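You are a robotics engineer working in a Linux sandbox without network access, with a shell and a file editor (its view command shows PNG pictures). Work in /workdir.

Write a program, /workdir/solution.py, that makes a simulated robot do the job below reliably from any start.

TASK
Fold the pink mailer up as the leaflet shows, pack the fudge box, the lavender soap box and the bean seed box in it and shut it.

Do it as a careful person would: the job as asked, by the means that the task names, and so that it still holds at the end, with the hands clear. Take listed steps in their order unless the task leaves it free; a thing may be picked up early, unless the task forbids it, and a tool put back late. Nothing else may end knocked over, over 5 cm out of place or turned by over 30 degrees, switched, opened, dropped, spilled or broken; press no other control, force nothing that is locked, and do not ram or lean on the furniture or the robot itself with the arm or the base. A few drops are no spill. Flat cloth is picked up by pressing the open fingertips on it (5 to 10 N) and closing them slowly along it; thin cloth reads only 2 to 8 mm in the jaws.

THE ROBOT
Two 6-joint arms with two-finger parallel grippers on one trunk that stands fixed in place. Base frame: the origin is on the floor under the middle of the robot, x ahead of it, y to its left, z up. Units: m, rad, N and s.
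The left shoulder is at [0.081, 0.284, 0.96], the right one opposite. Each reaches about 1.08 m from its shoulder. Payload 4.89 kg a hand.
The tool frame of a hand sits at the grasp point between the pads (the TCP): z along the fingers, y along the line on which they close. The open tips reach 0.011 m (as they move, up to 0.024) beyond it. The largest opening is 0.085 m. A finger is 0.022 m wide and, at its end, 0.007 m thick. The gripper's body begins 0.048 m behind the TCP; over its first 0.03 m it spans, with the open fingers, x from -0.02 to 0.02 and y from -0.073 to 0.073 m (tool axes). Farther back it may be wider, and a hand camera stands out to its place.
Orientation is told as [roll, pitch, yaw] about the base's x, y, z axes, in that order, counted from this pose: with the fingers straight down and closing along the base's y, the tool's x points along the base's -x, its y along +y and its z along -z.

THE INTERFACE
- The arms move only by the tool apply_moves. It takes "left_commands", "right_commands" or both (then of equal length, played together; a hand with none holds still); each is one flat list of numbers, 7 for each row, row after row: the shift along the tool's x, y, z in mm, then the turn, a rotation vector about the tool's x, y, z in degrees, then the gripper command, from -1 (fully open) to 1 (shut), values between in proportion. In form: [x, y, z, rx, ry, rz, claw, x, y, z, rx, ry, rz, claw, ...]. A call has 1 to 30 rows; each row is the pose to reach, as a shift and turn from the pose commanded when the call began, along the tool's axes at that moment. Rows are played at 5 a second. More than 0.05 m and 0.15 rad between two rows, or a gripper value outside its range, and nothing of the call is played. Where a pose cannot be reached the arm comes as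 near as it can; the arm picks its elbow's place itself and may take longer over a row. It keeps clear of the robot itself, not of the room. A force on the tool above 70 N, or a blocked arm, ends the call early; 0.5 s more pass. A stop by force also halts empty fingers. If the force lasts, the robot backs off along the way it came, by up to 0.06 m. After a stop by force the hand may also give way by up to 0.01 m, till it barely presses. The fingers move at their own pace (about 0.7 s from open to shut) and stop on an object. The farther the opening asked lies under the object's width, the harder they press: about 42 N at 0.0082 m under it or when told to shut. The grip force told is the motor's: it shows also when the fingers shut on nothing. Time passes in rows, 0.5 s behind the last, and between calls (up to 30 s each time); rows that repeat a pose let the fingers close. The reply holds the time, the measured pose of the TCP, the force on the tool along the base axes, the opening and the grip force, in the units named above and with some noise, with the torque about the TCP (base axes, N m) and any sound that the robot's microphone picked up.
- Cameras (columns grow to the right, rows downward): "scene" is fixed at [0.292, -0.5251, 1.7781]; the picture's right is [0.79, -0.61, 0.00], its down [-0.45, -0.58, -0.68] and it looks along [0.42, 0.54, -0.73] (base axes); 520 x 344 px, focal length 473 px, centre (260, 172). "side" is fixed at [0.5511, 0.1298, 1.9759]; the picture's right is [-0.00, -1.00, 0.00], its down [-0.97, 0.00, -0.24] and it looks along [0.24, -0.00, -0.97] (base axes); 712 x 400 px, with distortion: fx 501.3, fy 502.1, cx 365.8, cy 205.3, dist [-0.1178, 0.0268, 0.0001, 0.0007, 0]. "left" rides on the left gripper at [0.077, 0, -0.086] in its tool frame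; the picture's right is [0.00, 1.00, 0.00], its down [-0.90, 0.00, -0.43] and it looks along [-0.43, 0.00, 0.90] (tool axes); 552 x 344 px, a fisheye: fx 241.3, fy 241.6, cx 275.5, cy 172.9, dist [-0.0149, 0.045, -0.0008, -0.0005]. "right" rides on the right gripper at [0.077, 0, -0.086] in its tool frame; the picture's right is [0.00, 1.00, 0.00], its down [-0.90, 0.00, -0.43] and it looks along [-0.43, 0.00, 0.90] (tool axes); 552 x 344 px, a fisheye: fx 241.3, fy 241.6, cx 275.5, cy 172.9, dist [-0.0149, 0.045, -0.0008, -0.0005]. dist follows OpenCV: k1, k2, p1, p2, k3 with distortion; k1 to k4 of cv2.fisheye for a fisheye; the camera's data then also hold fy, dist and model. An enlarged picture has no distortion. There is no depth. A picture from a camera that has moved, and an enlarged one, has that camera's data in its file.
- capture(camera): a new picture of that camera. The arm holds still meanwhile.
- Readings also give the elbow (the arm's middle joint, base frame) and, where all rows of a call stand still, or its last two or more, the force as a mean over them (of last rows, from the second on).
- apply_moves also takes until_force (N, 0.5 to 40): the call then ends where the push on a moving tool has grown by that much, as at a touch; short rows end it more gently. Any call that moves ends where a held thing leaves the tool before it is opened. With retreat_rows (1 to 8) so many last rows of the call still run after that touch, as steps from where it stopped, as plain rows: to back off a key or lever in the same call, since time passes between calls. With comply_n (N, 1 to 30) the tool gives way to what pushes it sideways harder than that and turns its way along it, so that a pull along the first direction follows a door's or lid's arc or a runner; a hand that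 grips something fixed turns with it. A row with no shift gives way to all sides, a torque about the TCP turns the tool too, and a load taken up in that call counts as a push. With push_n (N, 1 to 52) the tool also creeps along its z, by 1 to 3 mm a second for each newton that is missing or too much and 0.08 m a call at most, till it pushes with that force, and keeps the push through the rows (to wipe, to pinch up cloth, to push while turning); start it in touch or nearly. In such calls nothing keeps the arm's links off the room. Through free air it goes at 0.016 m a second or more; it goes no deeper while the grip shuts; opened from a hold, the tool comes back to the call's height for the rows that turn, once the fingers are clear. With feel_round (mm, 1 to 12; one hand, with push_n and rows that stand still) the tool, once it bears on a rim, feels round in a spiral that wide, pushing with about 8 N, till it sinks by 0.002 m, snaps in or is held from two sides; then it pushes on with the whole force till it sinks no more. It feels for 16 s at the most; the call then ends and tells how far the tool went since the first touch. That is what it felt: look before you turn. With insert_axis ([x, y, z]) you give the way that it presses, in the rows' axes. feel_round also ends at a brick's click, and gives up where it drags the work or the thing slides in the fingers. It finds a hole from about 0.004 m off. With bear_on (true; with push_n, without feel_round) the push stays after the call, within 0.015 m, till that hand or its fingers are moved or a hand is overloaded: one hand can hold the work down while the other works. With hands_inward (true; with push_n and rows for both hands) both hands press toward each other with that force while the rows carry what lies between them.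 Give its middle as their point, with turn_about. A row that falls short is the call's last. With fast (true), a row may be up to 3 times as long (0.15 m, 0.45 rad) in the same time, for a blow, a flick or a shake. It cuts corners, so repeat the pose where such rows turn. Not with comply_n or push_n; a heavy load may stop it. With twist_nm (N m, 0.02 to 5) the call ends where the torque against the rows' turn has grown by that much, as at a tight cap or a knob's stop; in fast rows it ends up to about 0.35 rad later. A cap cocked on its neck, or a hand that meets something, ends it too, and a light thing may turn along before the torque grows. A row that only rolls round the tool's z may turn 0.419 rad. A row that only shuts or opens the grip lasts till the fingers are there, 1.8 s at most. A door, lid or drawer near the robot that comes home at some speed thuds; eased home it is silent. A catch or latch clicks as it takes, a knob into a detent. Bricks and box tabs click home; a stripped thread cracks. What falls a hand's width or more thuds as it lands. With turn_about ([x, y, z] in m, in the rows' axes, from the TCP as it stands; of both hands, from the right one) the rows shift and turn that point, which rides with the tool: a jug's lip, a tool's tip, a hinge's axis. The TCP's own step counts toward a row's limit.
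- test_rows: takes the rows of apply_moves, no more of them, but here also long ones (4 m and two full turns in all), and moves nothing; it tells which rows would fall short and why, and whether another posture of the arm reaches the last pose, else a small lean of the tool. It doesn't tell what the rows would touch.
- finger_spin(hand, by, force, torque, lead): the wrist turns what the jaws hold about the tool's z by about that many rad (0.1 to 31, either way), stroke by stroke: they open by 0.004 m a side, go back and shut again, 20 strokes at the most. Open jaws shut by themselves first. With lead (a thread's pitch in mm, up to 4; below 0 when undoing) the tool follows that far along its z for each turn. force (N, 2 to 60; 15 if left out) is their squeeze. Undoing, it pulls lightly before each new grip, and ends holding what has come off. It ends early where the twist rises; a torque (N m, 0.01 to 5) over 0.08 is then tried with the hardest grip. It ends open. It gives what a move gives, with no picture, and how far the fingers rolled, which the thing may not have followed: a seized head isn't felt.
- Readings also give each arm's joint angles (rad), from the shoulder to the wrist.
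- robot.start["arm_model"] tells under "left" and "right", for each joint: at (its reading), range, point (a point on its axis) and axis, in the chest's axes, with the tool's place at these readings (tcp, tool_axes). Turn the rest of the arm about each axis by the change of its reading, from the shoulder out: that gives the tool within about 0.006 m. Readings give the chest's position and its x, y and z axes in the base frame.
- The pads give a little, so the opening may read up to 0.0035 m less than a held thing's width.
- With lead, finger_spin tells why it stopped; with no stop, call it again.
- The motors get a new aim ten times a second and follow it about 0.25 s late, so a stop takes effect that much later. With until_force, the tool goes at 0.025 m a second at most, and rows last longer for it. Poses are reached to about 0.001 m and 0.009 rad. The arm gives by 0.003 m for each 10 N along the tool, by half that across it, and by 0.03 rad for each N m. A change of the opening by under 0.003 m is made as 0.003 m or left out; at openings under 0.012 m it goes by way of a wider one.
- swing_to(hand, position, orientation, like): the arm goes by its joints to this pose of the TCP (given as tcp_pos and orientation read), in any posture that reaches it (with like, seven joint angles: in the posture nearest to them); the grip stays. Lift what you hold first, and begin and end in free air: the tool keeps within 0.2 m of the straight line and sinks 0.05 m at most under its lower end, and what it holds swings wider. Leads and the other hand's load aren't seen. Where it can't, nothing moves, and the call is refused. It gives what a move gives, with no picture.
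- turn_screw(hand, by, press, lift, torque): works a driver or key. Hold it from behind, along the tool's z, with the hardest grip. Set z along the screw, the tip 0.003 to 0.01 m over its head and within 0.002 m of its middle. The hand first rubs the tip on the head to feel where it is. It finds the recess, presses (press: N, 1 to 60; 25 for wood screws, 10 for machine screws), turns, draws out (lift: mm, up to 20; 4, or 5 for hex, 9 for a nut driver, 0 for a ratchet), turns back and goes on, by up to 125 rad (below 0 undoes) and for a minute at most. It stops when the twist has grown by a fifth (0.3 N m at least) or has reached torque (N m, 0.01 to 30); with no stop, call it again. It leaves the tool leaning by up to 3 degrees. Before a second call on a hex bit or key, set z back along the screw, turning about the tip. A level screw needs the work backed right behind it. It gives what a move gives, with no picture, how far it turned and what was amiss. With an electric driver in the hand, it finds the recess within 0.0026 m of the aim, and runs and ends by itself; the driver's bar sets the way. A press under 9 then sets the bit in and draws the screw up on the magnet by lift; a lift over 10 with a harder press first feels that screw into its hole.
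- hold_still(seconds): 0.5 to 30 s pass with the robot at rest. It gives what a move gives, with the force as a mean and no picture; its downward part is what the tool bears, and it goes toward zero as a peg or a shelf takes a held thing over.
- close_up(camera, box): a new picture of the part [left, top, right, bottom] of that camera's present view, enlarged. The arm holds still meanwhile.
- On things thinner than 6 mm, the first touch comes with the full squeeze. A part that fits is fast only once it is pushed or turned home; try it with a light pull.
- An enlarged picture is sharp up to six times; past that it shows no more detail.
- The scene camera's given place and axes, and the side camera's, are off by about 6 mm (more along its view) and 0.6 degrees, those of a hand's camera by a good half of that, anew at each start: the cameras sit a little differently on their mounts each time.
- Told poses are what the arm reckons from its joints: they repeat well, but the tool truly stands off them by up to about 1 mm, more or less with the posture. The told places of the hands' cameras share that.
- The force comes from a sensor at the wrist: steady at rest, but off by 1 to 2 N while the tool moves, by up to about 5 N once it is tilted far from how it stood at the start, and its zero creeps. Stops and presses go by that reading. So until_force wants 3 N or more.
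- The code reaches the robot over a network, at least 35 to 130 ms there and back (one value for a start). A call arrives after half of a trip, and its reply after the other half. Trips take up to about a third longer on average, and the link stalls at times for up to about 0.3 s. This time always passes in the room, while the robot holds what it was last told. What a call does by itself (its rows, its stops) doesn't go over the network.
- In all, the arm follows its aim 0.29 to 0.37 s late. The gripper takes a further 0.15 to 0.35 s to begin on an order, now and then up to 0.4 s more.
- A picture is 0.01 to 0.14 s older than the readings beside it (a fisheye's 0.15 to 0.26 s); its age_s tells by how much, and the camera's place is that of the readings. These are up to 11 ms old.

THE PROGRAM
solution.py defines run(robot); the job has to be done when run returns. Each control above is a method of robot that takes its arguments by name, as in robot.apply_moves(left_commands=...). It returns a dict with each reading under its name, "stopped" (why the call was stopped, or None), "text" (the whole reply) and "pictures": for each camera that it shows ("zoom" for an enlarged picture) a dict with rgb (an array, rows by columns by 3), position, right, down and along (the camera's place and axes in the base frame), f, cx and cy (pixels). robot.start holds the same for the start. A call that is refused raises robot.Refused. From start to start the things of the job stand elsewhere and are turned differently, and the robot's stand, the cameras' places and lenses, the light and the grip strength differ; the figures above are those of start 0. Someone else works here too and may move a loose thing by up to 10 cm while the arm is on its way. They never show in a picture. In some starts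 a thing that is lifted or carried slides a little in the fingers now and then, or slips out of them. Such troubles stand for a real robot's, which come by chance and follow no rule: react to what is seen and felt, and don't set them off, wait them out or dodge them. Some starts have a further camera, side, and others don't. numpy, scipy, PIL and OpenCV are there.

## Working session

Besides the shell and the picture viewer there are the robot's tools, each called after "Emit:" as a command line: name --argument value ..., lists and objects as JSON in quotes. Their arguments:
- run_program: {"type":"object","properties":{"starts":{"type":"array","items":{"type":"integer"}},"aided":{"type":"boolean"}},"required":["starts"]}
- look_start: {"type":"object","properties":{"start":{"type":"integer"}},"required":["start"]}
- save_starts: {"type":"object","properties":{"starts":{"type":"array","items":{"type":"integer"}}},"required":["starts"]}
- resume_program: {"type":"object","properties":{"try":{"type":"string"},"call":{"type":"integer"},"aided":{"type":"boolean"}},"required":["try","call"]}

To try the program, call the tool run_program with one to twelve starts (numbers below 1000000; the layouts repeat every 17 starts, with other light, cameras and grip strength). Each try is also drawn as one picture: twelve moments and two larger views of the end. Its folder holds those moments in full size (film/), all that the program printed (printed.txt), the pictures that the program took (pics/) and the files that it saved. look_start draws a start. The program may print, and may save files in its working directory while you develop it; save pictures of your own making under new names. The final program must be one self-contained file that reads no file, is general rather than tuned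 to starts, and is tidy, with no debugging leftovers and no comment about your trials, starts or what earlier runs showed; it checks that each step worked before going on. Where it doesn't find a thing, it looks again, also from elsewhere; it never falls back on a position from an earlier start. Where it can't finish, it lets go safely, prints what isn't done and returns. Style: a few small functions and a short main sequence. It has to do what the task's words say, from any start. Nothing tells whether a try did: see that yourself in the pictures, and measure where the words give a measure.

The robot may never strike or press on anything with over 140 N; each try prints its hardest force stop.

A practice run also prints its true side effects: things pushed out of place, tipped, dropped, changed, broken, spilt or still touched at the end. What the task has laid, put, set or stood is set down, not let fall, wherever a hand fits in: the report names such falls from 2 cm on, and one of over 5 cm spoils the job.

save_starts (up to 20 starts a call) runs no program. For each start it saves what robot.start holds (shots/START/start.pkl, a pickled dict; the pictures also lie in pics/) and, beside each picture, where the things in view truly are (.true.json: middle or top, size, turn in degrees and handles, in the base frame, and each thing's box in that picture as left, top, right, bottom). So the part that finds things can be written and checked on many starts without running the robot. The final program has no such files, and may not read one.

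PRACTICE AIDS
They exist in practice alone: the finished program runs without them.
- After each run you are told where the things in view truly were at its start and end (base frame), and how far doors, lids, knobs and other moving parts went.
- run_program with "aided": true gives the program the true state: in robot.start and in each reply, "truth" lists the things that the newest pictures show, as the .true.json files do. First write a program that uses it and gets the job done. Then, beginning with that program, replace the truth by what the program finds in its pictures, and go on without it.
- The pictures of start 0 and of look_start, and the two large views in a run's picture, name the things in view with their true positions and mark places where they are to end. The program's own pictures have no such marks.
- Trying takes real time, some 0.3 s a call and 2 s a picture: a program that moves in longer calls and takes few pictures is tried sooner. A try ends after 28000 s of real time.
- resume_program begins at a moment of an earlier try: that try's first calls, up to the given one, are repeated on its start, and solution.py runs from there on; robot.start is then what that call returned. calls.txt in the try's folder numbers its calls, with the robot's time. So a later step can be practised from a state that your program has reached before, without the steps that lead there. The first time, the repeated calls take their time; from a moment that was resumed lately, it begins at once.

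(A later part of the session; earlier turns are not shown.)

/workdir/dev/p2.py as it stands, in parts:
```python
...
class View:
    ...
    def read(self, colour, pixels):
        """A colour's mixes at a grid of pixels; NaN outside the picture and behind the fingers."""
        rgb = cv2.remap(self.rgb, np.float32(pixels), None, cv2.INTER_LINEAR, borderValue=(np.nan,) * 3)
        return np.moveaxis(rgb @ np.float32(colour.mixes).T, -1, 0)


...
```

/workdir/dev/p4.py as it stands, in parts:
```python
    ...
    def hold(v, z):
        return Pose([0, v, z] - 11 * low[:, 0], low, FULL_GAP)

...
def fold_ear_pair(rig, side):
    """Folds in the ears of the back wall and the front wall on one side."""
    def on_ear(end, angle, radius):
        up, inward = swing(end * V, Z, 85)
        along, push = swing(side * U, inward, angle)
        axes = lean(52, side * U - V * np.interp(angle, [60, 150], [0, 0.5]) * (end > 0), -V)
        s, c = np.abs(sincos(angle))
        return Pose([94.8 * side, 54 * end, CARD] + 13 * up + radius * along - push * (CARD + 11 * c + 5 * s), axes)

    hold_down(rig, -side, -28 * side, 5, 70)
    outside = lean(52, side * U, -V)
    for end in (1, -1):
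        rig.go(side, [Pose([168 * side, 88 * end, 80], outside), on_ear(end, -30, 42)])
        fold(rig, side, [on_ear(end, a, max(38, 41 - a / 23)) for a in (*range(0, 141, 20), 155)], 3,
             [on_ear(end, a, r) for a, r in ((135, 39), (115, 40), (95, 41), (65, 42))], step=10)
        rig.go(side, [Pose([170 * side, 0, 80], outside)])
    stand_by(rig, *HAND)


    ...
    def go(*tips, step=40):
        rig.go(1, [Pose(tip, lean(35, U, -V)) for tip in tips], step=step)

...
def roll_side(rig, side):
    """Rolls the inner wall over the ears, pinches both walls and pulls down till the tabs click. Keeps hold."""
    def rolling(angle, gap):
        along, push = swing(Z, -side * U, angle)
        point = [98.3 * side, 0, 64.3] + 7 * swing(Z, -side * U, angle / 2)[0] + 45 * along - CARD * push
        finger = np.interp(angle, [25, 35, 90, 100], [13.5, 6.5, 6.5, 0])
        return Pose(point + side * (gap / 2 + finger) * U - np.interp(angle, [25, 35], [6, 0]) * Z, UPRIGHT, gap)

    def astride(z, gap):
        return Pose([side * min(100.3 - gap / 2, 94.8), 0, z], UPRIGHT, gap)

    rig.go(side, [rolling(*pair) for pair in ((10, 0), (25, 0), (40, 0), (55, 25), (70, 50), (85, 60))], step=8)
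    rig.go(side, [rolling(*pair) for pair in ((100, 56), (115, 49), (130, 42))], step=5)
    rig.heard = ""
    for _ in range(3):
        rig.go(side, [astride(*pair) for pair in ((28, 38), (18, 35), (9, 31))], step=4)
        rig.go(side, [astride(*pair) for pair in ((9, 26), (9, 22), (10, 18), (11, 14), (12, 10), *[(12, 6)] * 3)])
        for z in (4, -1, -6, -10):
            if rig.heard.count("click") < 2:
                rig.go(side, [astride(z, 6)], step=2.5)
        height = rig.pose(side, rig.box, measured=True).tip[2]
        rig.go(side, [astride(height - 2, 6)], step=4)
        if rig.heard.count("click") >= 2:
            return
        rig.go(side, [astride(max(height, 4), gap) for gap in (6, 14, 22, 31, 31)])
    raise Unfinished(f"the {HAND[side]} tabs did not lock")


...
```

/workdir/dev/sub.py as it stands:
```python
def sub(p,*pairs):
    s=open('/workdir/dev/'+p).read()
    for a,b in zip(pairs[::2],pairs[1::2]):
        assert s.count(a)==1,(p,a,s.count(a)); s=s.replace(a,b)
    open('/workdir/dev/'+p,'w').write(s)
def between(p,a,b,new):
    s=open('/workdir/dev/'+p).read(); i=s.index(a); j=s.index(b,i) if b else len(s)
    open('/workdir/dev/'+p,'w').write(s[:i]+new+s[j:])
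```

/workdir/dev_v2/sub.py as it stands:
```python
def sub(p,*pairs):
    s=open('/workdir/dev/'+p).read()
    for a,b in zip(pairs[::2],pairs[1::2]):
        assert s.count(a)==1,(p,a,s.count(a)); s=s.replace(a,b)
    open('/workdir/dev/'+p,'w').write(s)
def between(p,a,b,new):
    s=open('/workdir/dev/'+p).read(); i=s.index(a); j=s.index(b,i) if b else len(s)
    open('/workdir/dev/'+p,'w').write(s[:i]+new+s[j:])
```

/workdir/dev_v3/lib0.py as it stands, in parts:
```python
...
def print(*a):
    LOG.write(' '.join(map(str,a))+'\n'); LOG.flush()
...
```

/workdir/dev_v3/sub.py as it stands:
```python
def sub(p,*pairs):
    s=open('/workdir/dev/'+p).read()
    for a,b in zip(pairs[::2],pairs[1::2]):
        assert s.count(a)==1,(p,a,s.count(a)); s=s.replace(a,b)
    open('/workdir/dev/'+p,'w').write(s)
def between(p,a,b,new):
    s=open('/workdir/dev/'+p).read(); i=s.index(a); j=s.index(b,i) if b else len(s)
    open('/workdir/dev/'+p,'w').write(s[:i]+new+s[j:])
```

Emit:
resume_program --try "047_start105" --call 142 --aided true

```text
start 105: the program ran to its end; ended at 273 s after 3 calls; force stops 0; side effects: gift mailer is still touched; gift mailer front is still touched; picture: runs/050_start105/film.png
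truly, at the start (base frame, m): pink mailer middle [0.796, 0.007, 0.741], turned 83.0 degrees; fudge box middle [0.794, 0.326, 0.749], turned -117.0 degrees; pink mailer inside top [0.792, 0.008, 0.743], turned 83.0 degrees; lavender soap box middle [0.971, -0.239, 0.749], turned -95.0 degrees; bean seed box middle [0.724, -0.289, 0.749], turned 96.0 degrees; pink mailer right lid wing middle [0.64, 0.136, 0.741], turned to 0.0 degrees (shut 90.0, open 0.0); pink mailer tuck flap middle [0.548, 0.036, 0.741], turned to -0.0 degrees (shut 90.0, open 0.0); pink mailer lid middle [0.628, 0.027, 0.741], turned to -0.0 degrees (shut 90.0, open 0.0); pink mailer right back ear middle [0.726, 0.135, 0.741], turned to 0.0 degrees (shut 90.0, open 0.0); pink mailer left inner wall middle [0.774, -0.191, 0.741], turned to 0.0 degrees (shut 90.0, open 0.0); pink mailer left wall top middle [0.778, -0.157, 0.741], turned to 0.0 degrees (shut 90.0, open 0.0); pink mailer back wall middle [0.711, 0.017, 0.741], turned to -0.0 degrees (shut 90.0, open 0.0); pink mailer left back ear middle [0.699, -0.101, 0.741], turned to 0.0 degrees (shut 90.0, open 0.0); pink mailer left outer wall middle [0.782, -0.122, 0.741], turned to -0.0 degrees (shut 90.0, open 0.0); pink mailer left lid wing middle [0.615, -0.083, 0.741], turned to 0.0 degrees (shut 90.0, open 0.0); pink mailer right outer wall middle [0.811, 0.136, 0.741], turned to -0.0 degrees (shut 90.0, open 0.0)
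truly, at the end (base frame, m): pink mailer middle [0.648, 0.014, 0.741], turned -89.0 degrees; fudge box middle [0.791, 0.383, 0.749], turned -117.0 degrees; pink mailer inside top [0.652, 0.014, 0.743], turned -89.0 degrees; lavender soap box middle [0.931, -0.339, 0.749], turned -95.0 degrees; bean seed box middle [0.69, -0.34, 0.749], turned 96.0 degrees; pink mailer back wall middle [0.704, 0.015, 0.773], turned to 85.6 degrees (shut 90.0, open 0.0); pink mailer front wall middle [0.609, 0.014, 0.769], turned to 119.7 degrees (shut 90.0, open 0.0); pink mailer right front ear middle [0.61, -0.105, 0.768], turned to 0.0 degrees (shut 90.0, open 0.0); pink mailer lid middle [0.711, 0.015, 0.857], turned to -0.3 degrees (shut 90.0, open 0.0); pink mailer right outer wall middle [0.649, -0.116, 0.742], turned to 0.0 degrees (shut 90.0, open 0.0); pink mailer right back ear middle [0.71, -0.103, 0.771], turned to -11.4 degrees (shut 90.0, open 0.0); pink mailer left back ear middle [0.708, 0.133, 0.771], turned to -11.4 degrees (shut 90.0, open 0.0); pink mailer left outer wall middle [0.647, 0.144, 0.742], turned to 0.0 degrees (shut 90.0, open 0.0); pink mailer left front ear middle [0.608, 0.133, 0.768], turned to 0.4 degrees (shut 90.0, open 0.0); pink mailer right lid wing middle [0.712, -0.095, 0.857], turned to 0.5 degrees (shut 90.0, open 0.0); pink mailer right wall top middle [0.649, -0.151, 0.742], turned to 0.0 degrees (shut 90.0, open 0.0)
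truly, parts that move: pink mailer right lid wing turns from 90 (shut) to 0 (open) degrees: 0 at the start, 0 to 0.5 on the way, 0.5 at the end; pink mailer tuck flap turns from 90 (shut) to 0 (open) degrees: -0 at the start, -0 to 2.3 on the way, 1.4 at the end; pink mailer lid turns from 90 (shut) to 0 (open) degrees: -0 at the start, -11.4 to 7.1 on the way, -0.3 at the end; pink mailer right back ear turns from 90 (shut) to 0 (open) degrees: 0 at the start, -25.1 to 0.2 on the way, -11.4 at the end; pink mailer left inner wall turns from 90 (shut) to 0 (open) degrees: 0 at the start, -0.2 to 0 on the way, -0 at the end; pink mailer left wall top turns from 90 (shut) to 0 (open) degrees: 0 at the start, -0.3 to 0.1 on the way, 0 at the end; pink mailer back wall turns from 90 (shut) to 0 (open) degrees: -0 at the start, -0.4 to 145.5 on the way, 85.6 at the end; pink mailer left back ear turns from 90 (shut) to 0 (open) degrees: 0 at the start, -25.1 to 0.1 on the way, -11.4 at the end
time: 273.0
left_tcp_pos: [0.6727, 0.0133, 0.7554]
left_orientation: [0.002, -0.211, 0.012]
left_contact_force: [-7.1, 0.7, 29.8]
left_torque: [0.24, 0.18, 0.07]
left_opening: 0.0861
left_finger_force: 0.6
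left_joint angles: [0.433, 0.813, 0.0, 1.55, 2.553, 1.662, 0.436]
left_elbow: [0.3371, 0.2839, 1.2521]
right_tcp_pos: [0.6021, -0.0253, 0.8063]
right_orientation: [0.571, -0.703, 0.016]
right_contact_force: [-3.3, 3.1, 3.0]
right_torque: [-0.09, 0.0, -0.29]
right_opening: 0.0
right_finger_force: 19.7
right_joint angles: [0.288, 0.766, 0.0, 2.101, 3.672
```

```bash
cd /workdir/dev; python3 - <<'E'
from sub import *
sub('p4.py',
"""    rig.go(side, [rolling(*pair) for pair in ((10, 0), (25, 0), (40, 0), (55, 25), (70, 50), (85, 60))], step=8)
    rig.go(side, [rolling(*pair) for pair in ((100, 56), (115, 49), (130, 42))], step=5)
""",
"""    def on_top(z):
        return Pose([72.5 * side, 0, z], UPRIGHT, 34)

    rig.go(side, [rolling(*pair) for pair in ((10, 0), (25, 0), (40, 0), (55, 25), (70, 34), (85, 34))], step=8)
    rig.go(side, [on_top(62)] * 4, step=4)
    rig.go(side, [on_top(71), *[rolling(*pair) for pair in ((90, 60), (100, 56), (115, 49), (130, 42))]], step=5)
""",
'''"""Rolls the inner wall over the ears, pinches both walls and pulls down till the tabs click. Keeps hold."""''',
'''"""Rolls the inner wall over the ears and presses its top down on them, then pinches both walls
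    and pulls down till the tabs click. Keeps hold."""''')
E
cd ..; grep -h "^STATE \(roll_side\|fold_ears\)" runs/048_start11[01]/log.txt | cut -c1-25; dev/res 048_start110 178 "roll_side(rig, 1)
stand_by(rig, -1)
raise_side(rig, -1)
roll_side(rig, -1)"
```

```text
STATE fold_ears 124 {"flo
STATE roll_side 178 {"flo
STATE fold_ears 96 {"floo
STATE roll_side 150 {"flo
```

Emit:
resume_program --try "048_start110" --call 178 --aided true

```text
start 110: the program ran to its end; ended at 446 s after 34 calls; force stops 0; side effects: gift mailer is still touched; gift mailer right side is still touched; gift mailer right inner is still touched; gift mailer left side is still touched; gift mailer left inner is still touched; picture: runs/051_start110/film.png
truly, at the start (base frame, m): pink mailer middle [0.778, -0.01, 0.741], turned 137.0 degrees; fudge box middle [0.734, 0.336, 0.749], turned 85.0 degrees; pink mailer inside top [0.775, -0.013, 0.743], turned 137.0 degrees; lavender soap box middle [0.728, -0.367, 0.749], turned 162.0 degrees; bean seed box middle [0.975, -0.235, 0.749], turned -51.0 degrees; pink mailer right inner wall middle [0.632, 0.126, 0.741], turned to 0.0 degrees (shut 90.0, open 0.0); pink mailer tuck flap middle [0.608, -0.193, 0.741], turned to -0.0 degrees (shut 90.0, open 0.0); pink mailer right wall top middle [0.657, 0.102, 0.741], turned to 0.0 degrees (shut 90.0, open 0.0); pink mailer right outer wall middle [0.683, 0.079, 0.741], turned to -0.0 degrees (shut 90.0, open 0.0); pink mailer right lid wing middle [0.582, -0.059, 0.741], turned to 0.0 degrees (shut 90.0, open 0.0); pink mailer lid middle [0.663, -0.134, 0.741], turned to -0.0 degrees (shut 90.0, open 0.0); pink mailer right back ear middle [0.634, 0.009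, 0.741], turned to 0.0 degrees (shut 90.0, open 0.0); pink mailer right front ear middle [0.749, 0.133, 0.741], turned to -0.0 degrees (shut 90.0, open 0.0); pink mailer left lid wing middle [0.743, -0.209, 0.741], turned to 0.0 degrees (shut 90.0, open 0.0); pink mailer back wall middle [0.72, -0.073, 0.741], turned to -0.0 degrees (shut 90.0, open 0.0); pink mailer front wall middle [0.836, 0.052, 0.741], turned to 0.0 degrees (shut 90.0, open 0.0)
truly, at the end (base frame, m): pink mailer middle [0.65, 0.017, 0.741], turned -90.0 degrees; fudge box middle [0.73, 0.381, 0.749], turned 85.0 degrees; pink mailer inside top [0.654, 0.017, 0.743], turned -90.0 degrees; lavender soap box middle [0.728, -0.367, 0.749], turned 162.0 degrees; bean seed box middle [0.91, -0.32, 0.749], turned -51.0 degrees; pink mailer left outer wall middle [0.649, 0.115, 0.773], turned to 90.0 degrees (shut 90.0, open 0.0); pink mailer left inner wall middle [0.649, 0.109, 0.775], turned to 99.5 degrees (shut 90.0, open 0.0); pink mailer right outer wall middle [0.651, -0.082, 0.773], turned to 89.8 degrees (shut 90.0, open 0.0); pink mailer right inner wall middle [0.651, -0.075, 0.775], turned to 100.3 degrees (shut 90.0, open 0.0); pink mailer left front ear middle [0.619, 0.112, 0.772], turned to 89.5 degrees (shut 90.0, open 0.0); pink mailer right front ear middle [0.62, -0.079, 0.772], turned to 89.5 degrees (shut 90.0, open 0.0); pink mailer left back ear middle [0.68, 0.112, 0.772], turned to 89.5 degrees (shut 90.0, open 0.0); pink mailer right back ear middle [0.682, -0.078, 0.772], turned to 89.5 degrees (shut 90.0, open 0.0); pink mailer left wall top middle [0.649, 0.112, 0.805], turned to 80.8 degrees (shut 90.0, open 0.0); pink mailer right wall top middle [0.651, -0.078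, 0.805], turned to 80.0 degrees (shut 90.0, open 0.0); pink mailer left lid wing middle [0.704, 0.127, 0.857], turned to 0.5 degrees (shut 90.0, open 0.0)
truly, parts that move: pink mailer right inner wall turns from 90 (shut) to 0 (open) degrees: 0 at the start, -0.1 to 109.4 on the way, 100.3 at the end; pink mailer tuck flap turns from 90 (shut) to 0 (open) degrees: -0 at the start, -0 to 2.3 on the way, 1.3 at the end; pink mailer right wall top turns from 90 (shut) to 0 (open) degrees: 0 at the start, -0.3 to 88.5 on the way, 80 at the end; pink mailer right outer wall turns from 90 (shut) to 0 (open) degrees: -0 at the start, -1.9 to 90.5 on the way, 89.8 at the end; pink mailer right lid wing turns from 90 (shut) to 0 (open) degrees: 0 at the start, 0 to 0.2 on the way, 0.1 at the end; pink mailer lid turns from 90 (shut) to 0 (open) degrees: -0 at the start, -10.2 to 8.9 on the way, 0.9 at the end; pink mailer right back ear turns from 90 (shut) to 0 (open) degrees: 0 at the start, -22.8 to 143.9 on the way, 89.5 at the end; pink mailer right front ear turns from 90 (shut) to 0 (open) degrees: -0 at the start, -17.2 to 152.5 on the way, 89.5 at the end
```

```bash
cd /workdir; dev/lg 051 "roll_side|PRINT" 240 | sed -E 's/ (TF|L)=-?[0-9]+//g'
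```

```text
== runs/051_start110
#179 roll_side:829 t=378 | l [-99.4 -6.8 2.2] F[-0.5 -2.6 24.7] op74.4 | r [72.5 -0. 75.7] F[1.4 0.8 2.6] op34.1 | box[0.6 1.9 0.5] LFE=85 RIW=16 LBE=82 RWT=64 ROW=90
#180 roll_side:830 t=380 | l [-99.5 -6.8 2.2] F[-0.3 -1.9 24.5] op74.4 | r [72.9 -0.2 67.1] F[0.3 -1.8 11.9] op35.3 | box[0.6 1.9 0.5] LFE=85 RIW=24 LBE=82 RWT=68 ROW=90
#181 roll_side:831 t=383 | l [-99.4 -6.8 2.2] F[-0.3 -2.3 24.5] op74.4 | r [78.6 0.3 40.8] F[2.1 0.2 3.8] op42.0 | box[0.6 1.9 0.5] LFE=85 RIW=44 LBE=82 RWT=82 ROW=90 RFE=92 RBE=93 FW=85
#182 roll_side:834 t=386 | l [-99.4 -6.8 2.1] F[-0.7 -2.1 24.6] op74.4 | r [84.8 0.2 10.1] F[0.9 0.7 2.5] op30.5 | box[0.6 1.9 0.5] LFE=85 RIW=70 LBE=82 RWT=88 ROW=90 FW=85
#183 roll_side:835 t=388 | l [-99.3 -6.7 2.2] F[-0.2 -1.9 24.6] op74.4 | r [95. 0.1 11.1] F[1.6 -1.1 -2.] op9.1 | box[0.6 1.9 0.5] LFE=85 RIW=109 LBE=82 RWT=71 ROW=90 FW=85
#184 roll_side:838 t=390 | l [-99.5 -6.6 2.2] F[-0.2 -1.9 24.1] op74.4 | r [95.2 -0. 10.2] F[2.5 -3. 11.2] op9.1 | box[0.6 1.9 0.5] LFE=85 RIW=108 LBE=82 RWT=72 ROW=90 FW=85
#185 roll_side:838 t=391 | l [-99.5 -6.6 2.2] F[-0.3 -1.7 24.1] op74.4 | r [95.5 0.7 6.3] F[2.5 -2.5 13.9] op9.1 | box[0.6 1.9 0.5] LFE=85 RIW=103 LBE=82 RWT=77 ROW=90 FW=85
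#186 roll_side:838 t=392 | l [-99.5 -6.6 2.2] F[-0.1 -1.9 24.] op74.4 | r [95.2 1.3 2.4] F[4.8 -1. 16.8] op9.6 | box[0.6 1.9 0.5] LFE=85 RIW=102 LBE=82 RWT=79 ROW=90 FW=85
#187 roll_side:838 t=393 | l [-99.5 -6.6 2.2] F[-0.3 -1.3 23.6] op74.4 | r [95.2 1.4 2.2] F[5.9 -3.2 24.] op9.6 | box[0.6 1.9 0.5] LFE=85 RIW=101 LBE=82 RWT=79 ROW=90 FW=85
#188 roll_side:840 t=394 | l [-99.5 -6.6 2.1] F[-0.4 -2.7 24.7] op74.4 | r [95.1 1.2 2.2] F[3.1 2.2 2.5] op9.6 | box[0.6 1.9 0.5] LFE=85 RIW=101 LBE=82 RWT=80 ROW=90 FW=85
#189 roll_side:843 t=396 | l [-99.5 -6.6 2.1] F[-0.5 -2.5 24.4] op74.4 | r [84.9 0.3 4.8] F[2.1 0.8 0.5] op30.7 | box[0.6 1.9 0.5] LFE=85 RIW=101 LBE=82 RWT=79 ROW=90 FW=85
#190 roll_side:834 t=399 | l [-99.5 -6.5 2.2] F[-0.7 -2.6 24.5] op74.9 | r [85.1 0.1 9.4] F[0.3 0.3 0.2] op31.9 | box[0.6 1.9 0.5] LFE=85 RIW=102 LBE=82 RWT=78 ROW=90 FW=85
#191 roll_side:835 t=402 | l [-99.6 -6.5 2.2] F[-0.5 -2.2 24.] op74.9 | r [95.2 0.3 12.9] F[2.4 0.8 1.1] op9.6 | box[0.6 1.9 0.5] LFE=85 RIW=102 LBE=82 RWT=78 ROW=90 FW=85
#192 roll_side:838 t=403 | l [-99.6 -6.5 2.1] F[-0.5 -1.6 23.7] op74.4 | r [95.1 0.8 10.4] F[2.4 -1.5 13.8] op9.6 | box[0.6 1.9 0.5] LFE=85 RIW=102 LBE=82 RWT=79 ROW=90 FW=85
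#193 roll_side:838 t=404 | l [-99.6 -6.5 2.1] F[-0.6 -1.6 23.7] op74.4 | r [95.2 1.2 5.7] F[4.4 -0.4 13.3] op9.1 | box[0.6 1.9 0.5] LFE=85 RIW=101 LBE=82 RWT=80 ROW=90 FW=85
#194 roll_side:838 t=405 | l [-99.6 -6.5 2.1] F[-0.4 -1.4 23.6] op74.4 | r [95. 1.3 2.3] F[3.8 -0.1 16.5] op9.1 heard: click, click | box[0.6 1.9 0.5] LFE=85 RIW=100 LBE=82 RWT=80 ROW=90 FW=85
#195 roll_side:840 t=406 | l [-99.6 -6.5 2.1] F[-0.6 -2.1 24.1] op74.9 | r [95. 1.1 2.3] F[2.2 3.1 3.2] op9.1 | box[0.6 1.9 0.5] LFE=85 RIW=100 LBE=82 RWT=80 ROW=90 FW=85
#205 roll_side:829 t=432 | l [-72.5 -0.5 75.2] F[0.8 -0.8 2.1] op34.3 | r [94.8 0.2 2.4] F[0.5 0.1 4.7] op9.1 | box[-0.4 0.9 -0.5] LOW=90 RIW=100 LWT=69 RWT=80 LIW=12 ROW=90 FW=88 BW=88
#206 roll_side:830 t=434 | l [-72.5 -0.4 65.2] F[0.2 -2.3 8.6] op34.8 | box[-0.4 0.9 -0.5] LOW=90 RIW=100 LWT=88 RWT=80 LIW=4 ROW=90 FW=88 BW=88
#207 roll_side:831 t=438 | l [-78. -0.1 40.9] F[0.1 0.7 1.2] op43.2 STOP row 14 (left hand): LEFT | box[-0.4 0.9 -0.5] LOW=90 RIW=100 LWT=99 RWT=80 LIW=24 ROW=90 FW=88 BW=88
#208 roll_side:831 t=438 | l [-78.1 0.1 40.7] F[-2.3 -0.3 3.1] op43.2 | r [95.1 0.1 2.4] F[1.1 -0.8 4.7] op9.1 | box[-0.4 0.9 -0.5] LOW=90 RIW=100 LWT=100 RWT=80 LIW=24 ROW=90 FW=88 BW=88
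#209 roll_side:834 t=441 | l [-84.9 0.3 9.3] F[1.3 -0.2 2.4] op31.2 | r [95.1 0.2 2.4] F[1.3 -0.8 5.1] op9.1 | box[-0.4 0.9 -0.5] LOW=90 RIW=100 LWT=99 RWT=80 LIW=59 ROW=90 FW=88 BW=88
#210 roll_side:835 t=444 | l [-95.4 -0.3 11.7] F[-2.2 0.2 -0.5] op9.1 | r [95. 0.3 2.4] F[0.8 -0.8 4.8] op9.1 | box[-0.4 0.9 -0.5] LOW=90 RIW=100 LWT=70 RWT=80 LIW=110 ROW=90 FW=88 BW=88
#211 roll_side:838 t=445 | l [-95.4 0.5 8.1] F[-2.7 -2. 9.6] op9.1 | r [95.1 0.3 2.4] F[1.1 -0.3 4.4] op9.1 heard: click, click | box[-0.4 0.9 -0.5] LOW=90 RIW=100 LWT=81 RWT=80 LIW=100 ROW=90 FW=88 BW=88
#212 roll_side:840 t=446 | l [-95.3 0.6 8.] F[-0.5 -0.8 4.9] op9.1 | r [95.1 0.3 2.4] F[1.1 -0.5 4.6] op9.1 | box[-0.4 0.9 -0.5] LOW=90 RIW=100 LWT=81 RWT=80 LIW=100 ROW=90 FW=88 BW=88
```

```bash
cd /workdir; ls runs/048_start110/pics | head -8; cat runs/048_start110/pics/000_scene.json | head -c 600; echo; dev/res 048_start110 178 "side = 1
def rolling(angle, gap):
    along, push = swing(Z, -side * U, angle)
    point = [98.3 * side, 0, 64.3] + 7 * swing(Z, -side * U, angle / 2)[0] + 45 * along - CARD * push
    finger = np.interp(angle, [25, 35, 90, 100], [13.5, 6.5, 6.5, 0])
    return Pose(point + side * (gap / 2 + finger) * U - np.interp(angle, [25, 35], [6, 0]) * Z, UPRIGHT, gap)
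def zoom(cam, p, r):
    c = rig.robot.capture(camera=cam)['pictures'][cam]; d = (rig.floor + TO_BASE @ placed(rig.box, p)) / 1000 - c['position']
    x, y = c['cx'] + c['f'] * (d @ c['right']) / (d @ c['along']), c['cy'] + c['f'] * (d @ c['down']) / (d @ c['along'])
    rig.robot.close_up(camera=cam, box=[int(x - r), int(y - r * .66), int(x + r), int(y + r * .66)])
rig.robot.capture(camera='left')
rig.go(side, [rolling(*pair) for pair in ((10, 0), (25, 0), (40, 0), (55, 25), (70, 34), (85, 34))], step=8)
for z in (70, 68, 66, 64, 62, 60, 58):
    rig.go(side, [Pose([72.5 * side, 0, z], UPRIGHT, 34)] * 2, step=4)
    if z == 64: zoom('scene', [95, 0, 50], 45); rig.robot.capture(camera='right'); rig.robot.capture(camera='left')"
```

```text
000_left.json
000_left.png
000_right.json
000_right.png
000_scene.json
000_scene.png
000_side.json
000_side.png
{"position": [0.4989, 0.6845, 1.369], "right": [-0.9104, -0.4138, 0.0], "down": [-0.2494, 0.5487, -0.7979], "along": [0.3302, -0.7264, -0.6027], "f": 377.8, "cx": 260.0, "cy": 172.0, "age_s": 0.108}
```

Emit:
resume_program --try "048_start110" --call 178 --aided true

```text
start 110: the program ran to its end; ended at 385 s after 13 calls; force stops 0; side effects: gift mailer is still touched; gift mailer right roll is still touched; gift mailer right inner is still touched; gift mailer left side is still touched; picture: runs/052_start110/film.png
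truly, at the start (base frame, m): pink mailer middle [0.778, -0.01, 0.741], turned 137.0 degrees; fudge box middle [0.734, 0.336, 0.749], turned 85.0 degrees; pink mailer inside top [0.775, -0.013, 0.743], turned 137.0 degrees; lavender soap box middle [0.728, -0.367, 0.749], turned 162.0 degrees; bean seed box middle [0.975, -0.235, 0.749], turned -51.0 degrees; pink mailer right inner wall middle [0.632, 0.126, 0.741], turned to 0.0 degrees (shut 90.0, open 0.0); pink mailer tuck flap middle [0.608, -0.193, 0.741], turned to -0.0 degrees (shut 90.0, open 0.0); pink mailer right wall top middle [0.657, 0.102, 0.741], turned to 0.0 degrees (shut 90.0, open 0.0); pink mailer right outer wall middle [0.683, 0.079, 0.741], turned to -0.0 degrees (shut 90.0, open 0.0); pink mailer right lid wing middle [0.582, -0.059, 0.741], turned to 0.0 degrees (shut 90.0, open 0.0); pink mailer lid middle [0.663, -0.134, 0.741], turned to -0.0 degrees (shut 90.0, open 0.0); pink mailer right back ear middle [0.634, 0.009, 0.741], turned to 0.0 degrees (shut 90.0, open 0.0); pink mailer right front ear middle [0.749, 0.133, 0.741], turned to -0.0 degrees (shut 90.0, open 0.0); pink mailer left lid wing middle [0.743, -0.209, 0.741], turned to 0.0 degrees (shut 90.0, open 0.0); pink mailer back wall middle [0.72, -0.073, 0.741], turned to -0.0 degrees (shut 90.0, open 0.0); pink mailer front wall middle [0.836, 0.052, 0.741], turned to 0.0 degrees (shut 90.0, open 0.0)
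truly, at the end (base frame, m): pink mailer middle [0.651, 0.016, 0.741], turned -89.0 degrees; fudge box middle [0.73, 0.381, 0.749], turned 85.0 degrees; pink mailer inside top [0.655, 0.017, 0.743], turned -89.0 degrees; lavender soap box middle [0.728, -0.367, 0.749], turned 162.0 degrees; bean seed box middle [0.91, -0.32, 0.749], turned -51.0 degrees; pink mailer right inner wall middle [0.652, -0.044, 0.804], turned to 13.2 degrees (shut 90.0, open 0.0); pink mailer left front ear middle [0.616, 0.113, 0.774], turned to 84.8 degrees (shut 90.0, open 0.0); pink mailer right wall top middle [0.652, -0.078, 0.805], turned to 79.3 degrees (shut 90.0, open 0.0); pink mailer left outer wall middle [0.649, 0.146, 0.741], turned to -0.0 degrees (shut 90.0, open 0.0); pink mailer left back ear middle [0.684, 0.115, 0.774], turned to 81.9 degrees (shut 90.0, open 0.0); pink mailer right outer wall middle [0.652, -0.082, 0.773], turned to 90.4 degrees (shut 90.0, open 0.0); pink mailer right front ear middle [0.619, -0.079, 0.774], turned to 90.1 degrees (shut 90.0, open 0.0); pink mailer left wall top middle [0.648, 0.181, 0.741], turned to 0.4 degrees (shut 90.0, open 0.0); pink mailer right back ear middle [0.687, -0.078, 0.774], turned to 90.0 degrees (shut 90.0, open 0.0); pink mailer right lid wing middle [0.72, -0.093, 0.856], turned to 0.1 degrees (shut 90.0, open 0.0); pink mailer left inner wall middle [0.648, 0.216, 0.742], turned to -0.0 degrees (shut 90.0, open 0.0)
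truly, parts that move: pink mailer right inner wall turns from 90 (shut) to 0 (open) degrees: 0 at the start, 0 to 21.5 on the way, 13.2 at the end; pink mailer tuck flap turns from 90 (shut) to 0 (open) degrees: -0 at the start, -0 to -0 on the way, -0 at the end; pink mailer right wall top turns from 90 (shut) to 0 (open) degrees: 0 at the start, 0 to 79.3 on the way, 79.3 at the end; pink mailer right outer wall turns from 90 (shut) to 0 (open) degrees: -0 at the start, -0 to 90.4 on the way, 90.4 at the end; pink mailer right lid wing turns from 90 (shut) to 0 (open) degrees: 0 at the start, 0 to 0.1 on the way, 0.1 at the end; pink mailer lid turns from 90 (shut) to 0 (open) degrees: -0 at the start, -0 to -0 on the way, -0 at the end; pink mailer right back ear turns from 90 (shut) to 0 (open) degrees: 0 at the start, 0 to 90 on the way, 90 at the end; pink mailer right front ear turns from 90 (shut) to 0 (open) degrees: -0 at the start, -0 to 90.1 on the way, 90.1 at the end
```

```bash
cd /workdir; dev/lg 052 "t=|PRINT" 240 | sed -E 's/ (TF|L)=-?[0-9]+//g'; dev/mont 052 3 1
```

```text
== runs/052_start110
#180 t=378 | l [-99.4 -6.8 2.2] F[-0.2 -2.5 24.7] op74.4 | r [72.4 -0.2 76.] F[1. 0.8 2.8] op34.1 | box[0.6 1.9 0.5] LFE=85 RIW=16 LBE=82 RWT=63 ROW=90
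#181 t=379 | l [-99.4 -6.8 2.2] F[-0.3 -2.5 24.7] op74.4 | r [72.4 -0. 70.7] F[-0.8 0. 2.9] op34.3 | box[0.6 1.9 0.5] LFE=85 RIW=19 LBE=82 RWT=67 ROW=90
#182 t=380 | l [-99.4 -6.8 2.2] F[-0.4 -2.3 24.7] op74.4 | r [72.5 -0. 68.7] F[0.1 1.1 2.5] op34.1 | box[0.6 1.9 0.5] LFE=85 RIW=20 LBE=82 RWT=69 ROW=90
#183 t=381 | l [-99.4 -6.8 2.2] F[-0.3 -2.1 24.3] op74.4 | r [72.5 -0.3 67.6] F[0.8 -1.4 4.4] op34.1 | box[0.6 1.9 0.5] LFE=85 RIW=22 LBE=82 RWT=69 ROW=90
#184 t=382 | l [-99.4 -6.8 2.2] F[-0.5 -2.4 24.3] op74.4 | r [72.4 -0.2 67.4] F[0.9 -2.1 6.8] op34.1 | box[0.6 1.9 0.5] LFE=85 RIW=21 LBE=82 RWT=70 ROW=90
#189 t=383 | l [-99.4 -6.8 2.2] F[-0.4 -1.7 24.2] op74.4 | r [72.5 0.1 66.7] F[0.8 -3.4 11.] op34.8 | box[0.6 1.9 0.5] LFE=85 RIW=19 LBE=82 RWT=72 ROW=90
#190 t=384 | l [-99.4 -6.8 2.2] F[-0.3 -1.7 24.] op74.4 | r [72.8 0.2 66.] F[1.5 -3.8 13.3] op35.3 | box[0.6 1.9 0.5] LFE=85 RIW=16 LBE=82 RWT=76 ROW=90
#191 t=386 | l [-99.4 -6.8 2.2] F[-0.2 -1.4 24.1] op74.4 | r [73.4 0.3 65.1] F[3. -4.7 16.4] op35.5 | box[0.6 1.9 0.5] LFE=85 RIW=13 LBE=82 RWT=79 ROW=90
(688, 1656, 3)
```

View /workdir/my/m.png

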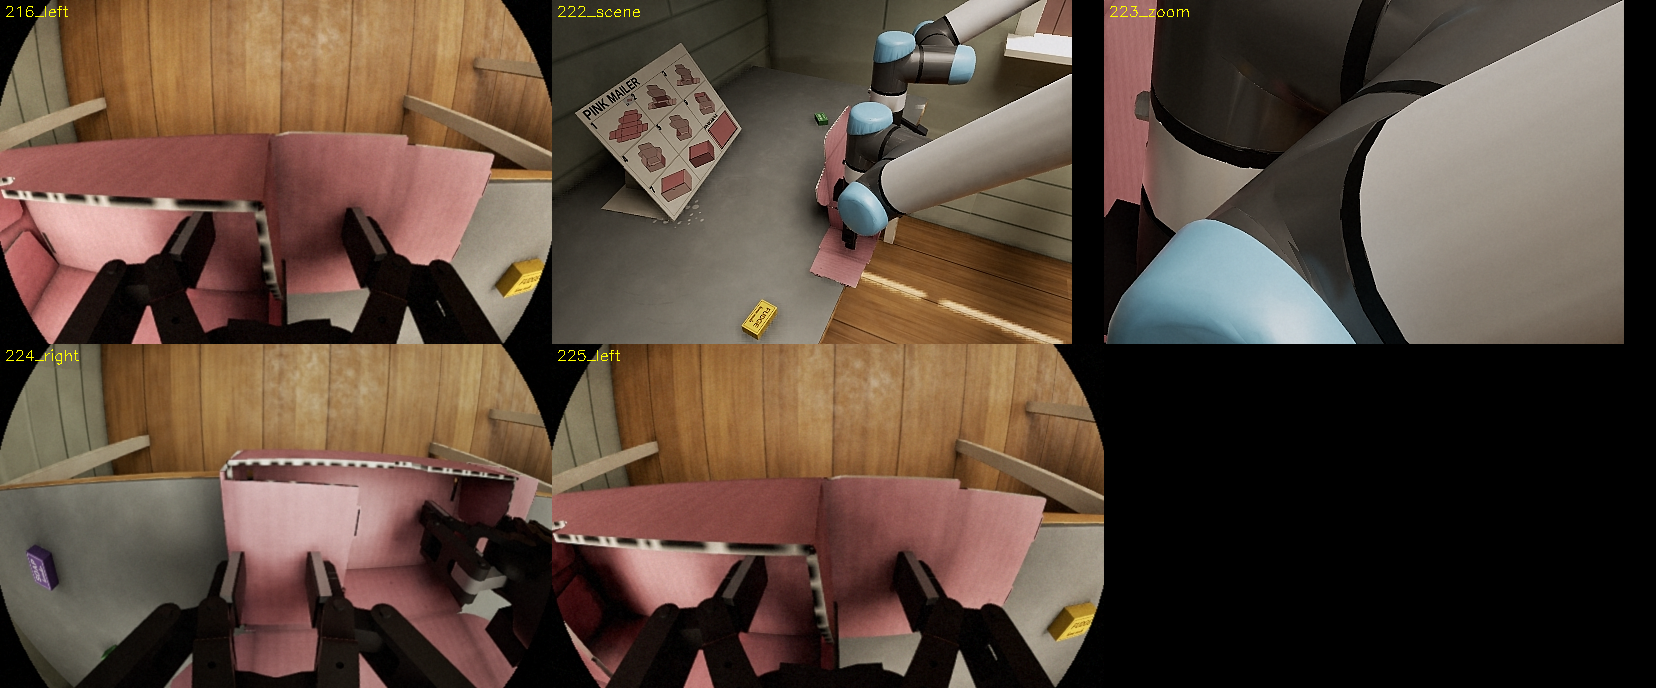

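```bash
cd /workdir; python3 - <<'E'
import re,glob
for f in sorted(glob.glob('runs/04[58]*/log.txt')):
    L=[l for l in open(f).read().split('\n') if l.startswith('#') and ' t=' in l]
    g=lambda l,k:(re.findall(r'\b'+k+r'=(-?\d+)',l) or ['-'])[0]
    i=[k for k,l in enumerate(L) if 'raise_side' in l][0]
    mx=lambda k:max([int(g(l,k)) for l in L[:i] if g(l,k)!='-'] or [0])
    print(f.split('/')[1],'RBE max',mx('RBE'),'rest',g(L[i],'RBE'),'LBE',mx('LBE'),g(L[i],'LBE'),'RFE',mx('RFE'),g(L[i],'RFE'),'BW',g(L[i],'BW'),g(L[i+1],'BW'),g(L[i+5],'BW'),'ROW',g(L[i+1],'ROW'), re.findall(r'box\[.*?\]',[l for l in L[:i] if 'fold_ear_pair' in l][-3])[0])
E
cd dev; python3 - <<'E'
from sub import *
sub('p4.py',
"""    def on_top(z):
        return Pose([72.5 * side, 0, z], UPRIGHT, 34)

    rig.go(side, [rolling(*pair) for pair in ((10, 0), (25, 0), (40, 0), (55, 25), (70, 34), (85, 34))], step=8)
    rig.go(side, [on_top(62)] * 4, step=4)
    rig.go(side, [on_top(71), *[rolling(*pair) for pair in ((90, 60), (100, 56), (115, 49), (130, 42))]], step=5)
""",
"""    rig.go(side, [rolling(*pair) for pair in ((10, 0), (25, 0), (40, 0), (55, 25), (70, 50), (85, 60))], step=8)
    rig.go(side, [rolling(*pair) for pair in ((100, 56), (115, 49), (130, 42))], step=5)
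""",
'''"""Rolls the inner wall over the ears and presses its top down on them, then pinches both walls
    and pulls down till the tabs click. Keeps hold."""''',
'''"""Rolls the inner wall over the ears, pinches both walls and pulls down till the tabs click. Keeps hold."""''',
"""    for end in (1, -1):
        rig.go(side, [Pose([168""","""    for end, farthest in ((1, 170), (-1, 157)):
        rig.go(side, [Pose([168""",
"(*range(0, 141, 20), 155)], 3,","(*range(0, 141, 20), farthest)], 3,")
E
cd ..; dev/res 048_start111 96 "make_sure(rig, fold_ears, FLAPS, [(128, 60, 27), (128, -63, 35)], 'ears')
hold_down(rig, -1, -100, -8, 70, UPRIGHT)
raise_side(rig, 1)
roll_side(rig, 1)"
```

```text
045_start36 RBE max 144 rest 83 LBE 145 82 RFE 155 88 BW 86 84 84 ROW 81 box[-0.3  1.6  0.5]
045_start42 RBE max 144 rest 82 LBE 142 81 RFE 153 88 BW 86 83 83 ROW 81 box[ 1.8  2.  -0.5]
045_start43 RBE max 143 rest 82 LBE 146 84 RFE 154 88 BW 86 84 84 ROW 81 box[ 0.7  2.1 -0.1]
045_start47 RBE max 143 rest 82 LBE 144 83 RFE 156 89 BW 86 84 84 ROW 78 box[1.4 2.7 0.4]
045_start59 RBE max 144 rest 83 LBE 144 83 RFE 151 86 BW 86 84 84 ROW 80 box[ 0.4  1.5 -0.2]
045_start63 RBE max 144 rest 83 LBE 146 84 RFE 153 87 BW 86 84 84 ROW 80 box[0.  2.3 0.5]
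045_start66 RBE max 142 rest 82 LBE 140 80 RFE 155 88 BW 86 84 83 ROW 81 box[ 0.1  3.5 -0.4]
045_start71 RBE max 145 rest 83 LBE 146 83 RFE 152 87 BW 86 84 84 ROW 77 box[-0.6  1.3  0.1]
045_start77 RBE max 143 rest 82 LBE 146 82 RFE 153 87 BW 86 84 84 ROW 80 box[ 0.1  2.4 -0.1]
045_start80 RBE max 143 rest 81 LBE 146 82 RFE 153 87 BW 86 83 83 ROW 81 box[ 0.6  1.9 -0.1]
045_start88 RBE max 145 rest 82 LBE 145 82 RFE 152 87 BW 86 83 83 ROW 79 box[0.3 1.2 0.6]
045_start92 RBE max 145 rest 84 LBE 145 84 RFE 153 87 BW 86 85 85 ROW 81 box[0.4 2.4 0.4]
048_start105 RBE max 143 rest 82 LBE 145 83 RFE 152 87 BW 86 84 84 ROW 76 box[-1.6  1.   0.3]
048_start110 RBE max 144 rest 81 LBE 144 82 RFE 152 87 BW 86 82 82 ROW 80 box[-0.1  1.3 -0.5]
048_start111 RBE max 141 rest 80 LBE 144 83 RFE 155 88 BW 87 82 82 ROW 77 box[-0.1  3.8  0.4]
```

Emit:
resume_program --try "048_start111" --call 96 --aided true

```text
start 111: the program ran to its end; ended at 244 s after 18 calls; force stops 1, the hardest at 70 N; side effects: gift mailer is still touched; picture: runs/053_start111/film.png
truly, at the start (base frame, m): pink mailer middle [0.746, -0.017, 0.741], turned -111.0 degrees; fudge box middle [0.798, 0.297, 0.749], turned 103.0 degrees; pink mailer inside top [0.749, -0.018, 0.743], turned -111.0 degrees; lavender soap box middle [0.878, -0.399, 0.749], turned -107.0 degrees; bean seed box middle [0.7, -0.398, 0.749], turned -130.0 degrees; pink mailer left front ear middle [0.71, 0.124, 0.741], turned to -0.0 degrees (shut 90.0, open 0.0); pink mailer front wall middle [0.666, 0.014, 0.741], turned to 0.0 degrees (shut 90.0, open 0.0); pink mailer right inner wall middle [0.674, -0.203, 0.741], turned to 0.0 degrees (shut 90.0, open 0.0); pink mailer right wall top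 middle [0.686, -0.171, 0.741], turned to 0.0 degrees (shut 90.0, open 0.0); pink mailer left outer wall middle [0.792, 0.104, 0.741], turned to -0.0 degrees (shut 90.0, open 0.0); pink mailer left wall top middle [0.805, 0.137, 0.741], turned to 0.0 degrees (shut 90.0, open 0.0); pink mailer right back ear middle [0.781, -0.158, 0.741], turned to 0.0 degrees (shut 90.0, open 0.0); pink mailer right outer wall middle [0.699, -0.138, 0.741], turned to -0.0 degrees (shut 90.0, open 0.0); pink mailer right front ear middle [0.624, -0.097, 0.741], turned to -0.0 degrees (shut 90.0, open 0.0); pink mailer left inner wall middle [0.817, 0.169, 0.741], turned to 0.0 degrees (shut 90.0, open 0.0); pink mailer right lid wing middle [0.864, -0.181, 0.741], turned to 0.0 degrees (shut 90.0, open 0.0)
truly, at the end (base frame, m): pink mailer middle [0.599, 0.025, 0.741], turned -89.0 degrees; fudge box middle [0.83, 0.341, 0.749], turned 103.0 degrees; pink mailer inside top [0.603, 0.025, 0.743], turned -89.0 degrees; lavender soap box middle [0.878, -0.399, 0.749], turned -107.0 degrees; bean seed box middle [0.7, -0.398, 0.749], turned -130.0 degrees; pink mailer right back ear middle [0.669, -0.092, 0.769], turned to -9.1 degrees (shut 90.0, open 0.0); pink mailer front wall middle [0.539, 0.023, 0.772], turned to 78.9 degrees (shut 90.0, open 0.0); pink mailer back wall middle [0.663, 0.026, 0.771], turned to 70.4 degrees (shut 90.0, open 0.0); pink mailer left front ear middle [0.56, 0.12, 0.776], turned to 86.8 degrees (shut 90.0, open 0.0); pink mailer left back ear middle [0.638, 0.12, 0.778], turned to 90.7 degrees (shut 90.0, open 0.0); pink mailer right lid wing middle [0.695, -0.083, 0.85], turned to 0.0 degrees (shut 90.0, open 0.0); pink mailer right wall top middle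 [0.603, -0.14, 0.742], turned to -0.0 degrees (shut 90.0, open 0.0); pink mailer right inner wall middle [0.604, -0.174, 0.742], turned to -0.0 degrees (shut 90.0, open 0.0); pink mailer right outer wall middle [0.602, -0.105, 0.742], turned to 0.2 degrees (shut 90.0, open 0.0); pink mailer left outer wall middle [0.595, 0.155, 0.742], turned to 0.6 degrees (shut 90.0, open 0.0); pink mailer lid middle [0.692, 0.027, 0.85], turned to -0.7 degrees (shut 90.0, open 0.0)
truly, parts that move: pink mailer left front ear turns from 90 (shut) to 0 (open) degrees: -0 at the start, -17.1 to 156.7 on the way, 86.8 at the end; pink mailer front wall turns from 90 (shut) to 0 (open) degrees: 0 at the start, -1 to 142.5 on the way, 78.9 at the end; pink mailer right inner wall turns from 90 (shut) to 0 (open) degrees: 0 at the start, 0 to 0 on the way, -0 at the end; pink mailer right wall top turns from 90 (shut) to 0 (open) degrees: 0 at the start, 0 to 0 on the way, -0 at the end; pink mailer left outer wall turns from 90 (shut) to 0 (open) degrees: -0 at the start, -0 to 0.6 on the way, 0.6 at the end; pink mailer left wall top turns from 90 (shut) to 0 (open) degrees: 0 at the start, 0 to 0 on the way, 0 at the end; pink mailer right back ear turns from 90 (shut) to 0 (open) degrees: 0 at the start, -26.4 to 0 on the way, -9.1 at the end; pink mailer right outer wall turns from 90 (shut) to 0 (open) degrees: -0 at the start, -0 to 0.2 on the way, 0.2 at the end
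STOPPED a hand met something (stopped in row 10 (left hand): the force on the tool passed its limit at 70 N (the readings are from after the stop); the commanded pose is now the measured one)
```

```bash
cd /workdir; dev/lg 053 "fold:|straighten_walls:|raise_side|roll_side|PRINT" 240 | sed -E 's/ (TF)=-?[0-9]+//g'
```

```text
== runs/053_start111
#100 fold:707<fold_ear_pair t=210 | l [-59.5 35.3 16.4] F[0. -2.1 -1.2] | r [27.4 5.3 4.] F[0.3 -3.9 27.8] op73.7 | box[-1.1 2.8 0.4] LFE=-5 RFE=-5 LBE=159 RBE=-12 FW=85 BW=78
#101 fold:708<fold_ear_pair t=213 | r [27.4 5.3 4.] F[0.4 -3.6 27.6] op73.7 | box[-1.1 2.8 0.4] LFE=-5 RFE=-5 LBE=159 RBE=-12 FW=85 BW=78
#102 fold:709<fold_ear_pair t=215 | l [-121.5 21.3 18.] F[1.1 -0.3 -1.8] | r [27.4 5.4 4.] F[1.3 -3.8 28.1] op73.7 | box[-1.1 2.8 0.4] LFE=-5 RFE=-5 RBE=-12 FW=85 BW=78
#105 fold:707<fold_ear_pair t=224 | l [-64.7 -27.2 17.] F[0.3 -0.1 -1.] | r [27.3 5.8 4.3] F[0.3 -3.7 27.3] op73.7 | box[-1.1 2.8 0.4] LFE=156 RFE=-5 RBE=-12 FW=79 BW=78
#106 fold:708<fold_ear_pair t=227 | r [27.3 5.8 4.3] F[0.7 -3.4 27.4] op73.7 | box[-1.1 2.8 0.4] LFE=157 RFE=-5 RBE=-12 FW=79 BW=78
#107 fold:709<fold_ear_pair t=229 | l [-121.6 -21.2 17.6] F[1.5 -0.5 -1.5] | r [27.3 5.9 4.3] F[0.9 -3.1 27.4] op73.7 | box[-1.1 2.8 0.4] RFE=-5 RBE=-12 FW=79 BW=78
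PRINT STOPPED a hand met something (stopped in row 10 (left hand): the force on the tool passed its limit at 70 N (the readings are from after the stop); the commanded pose is now the measured one)
```

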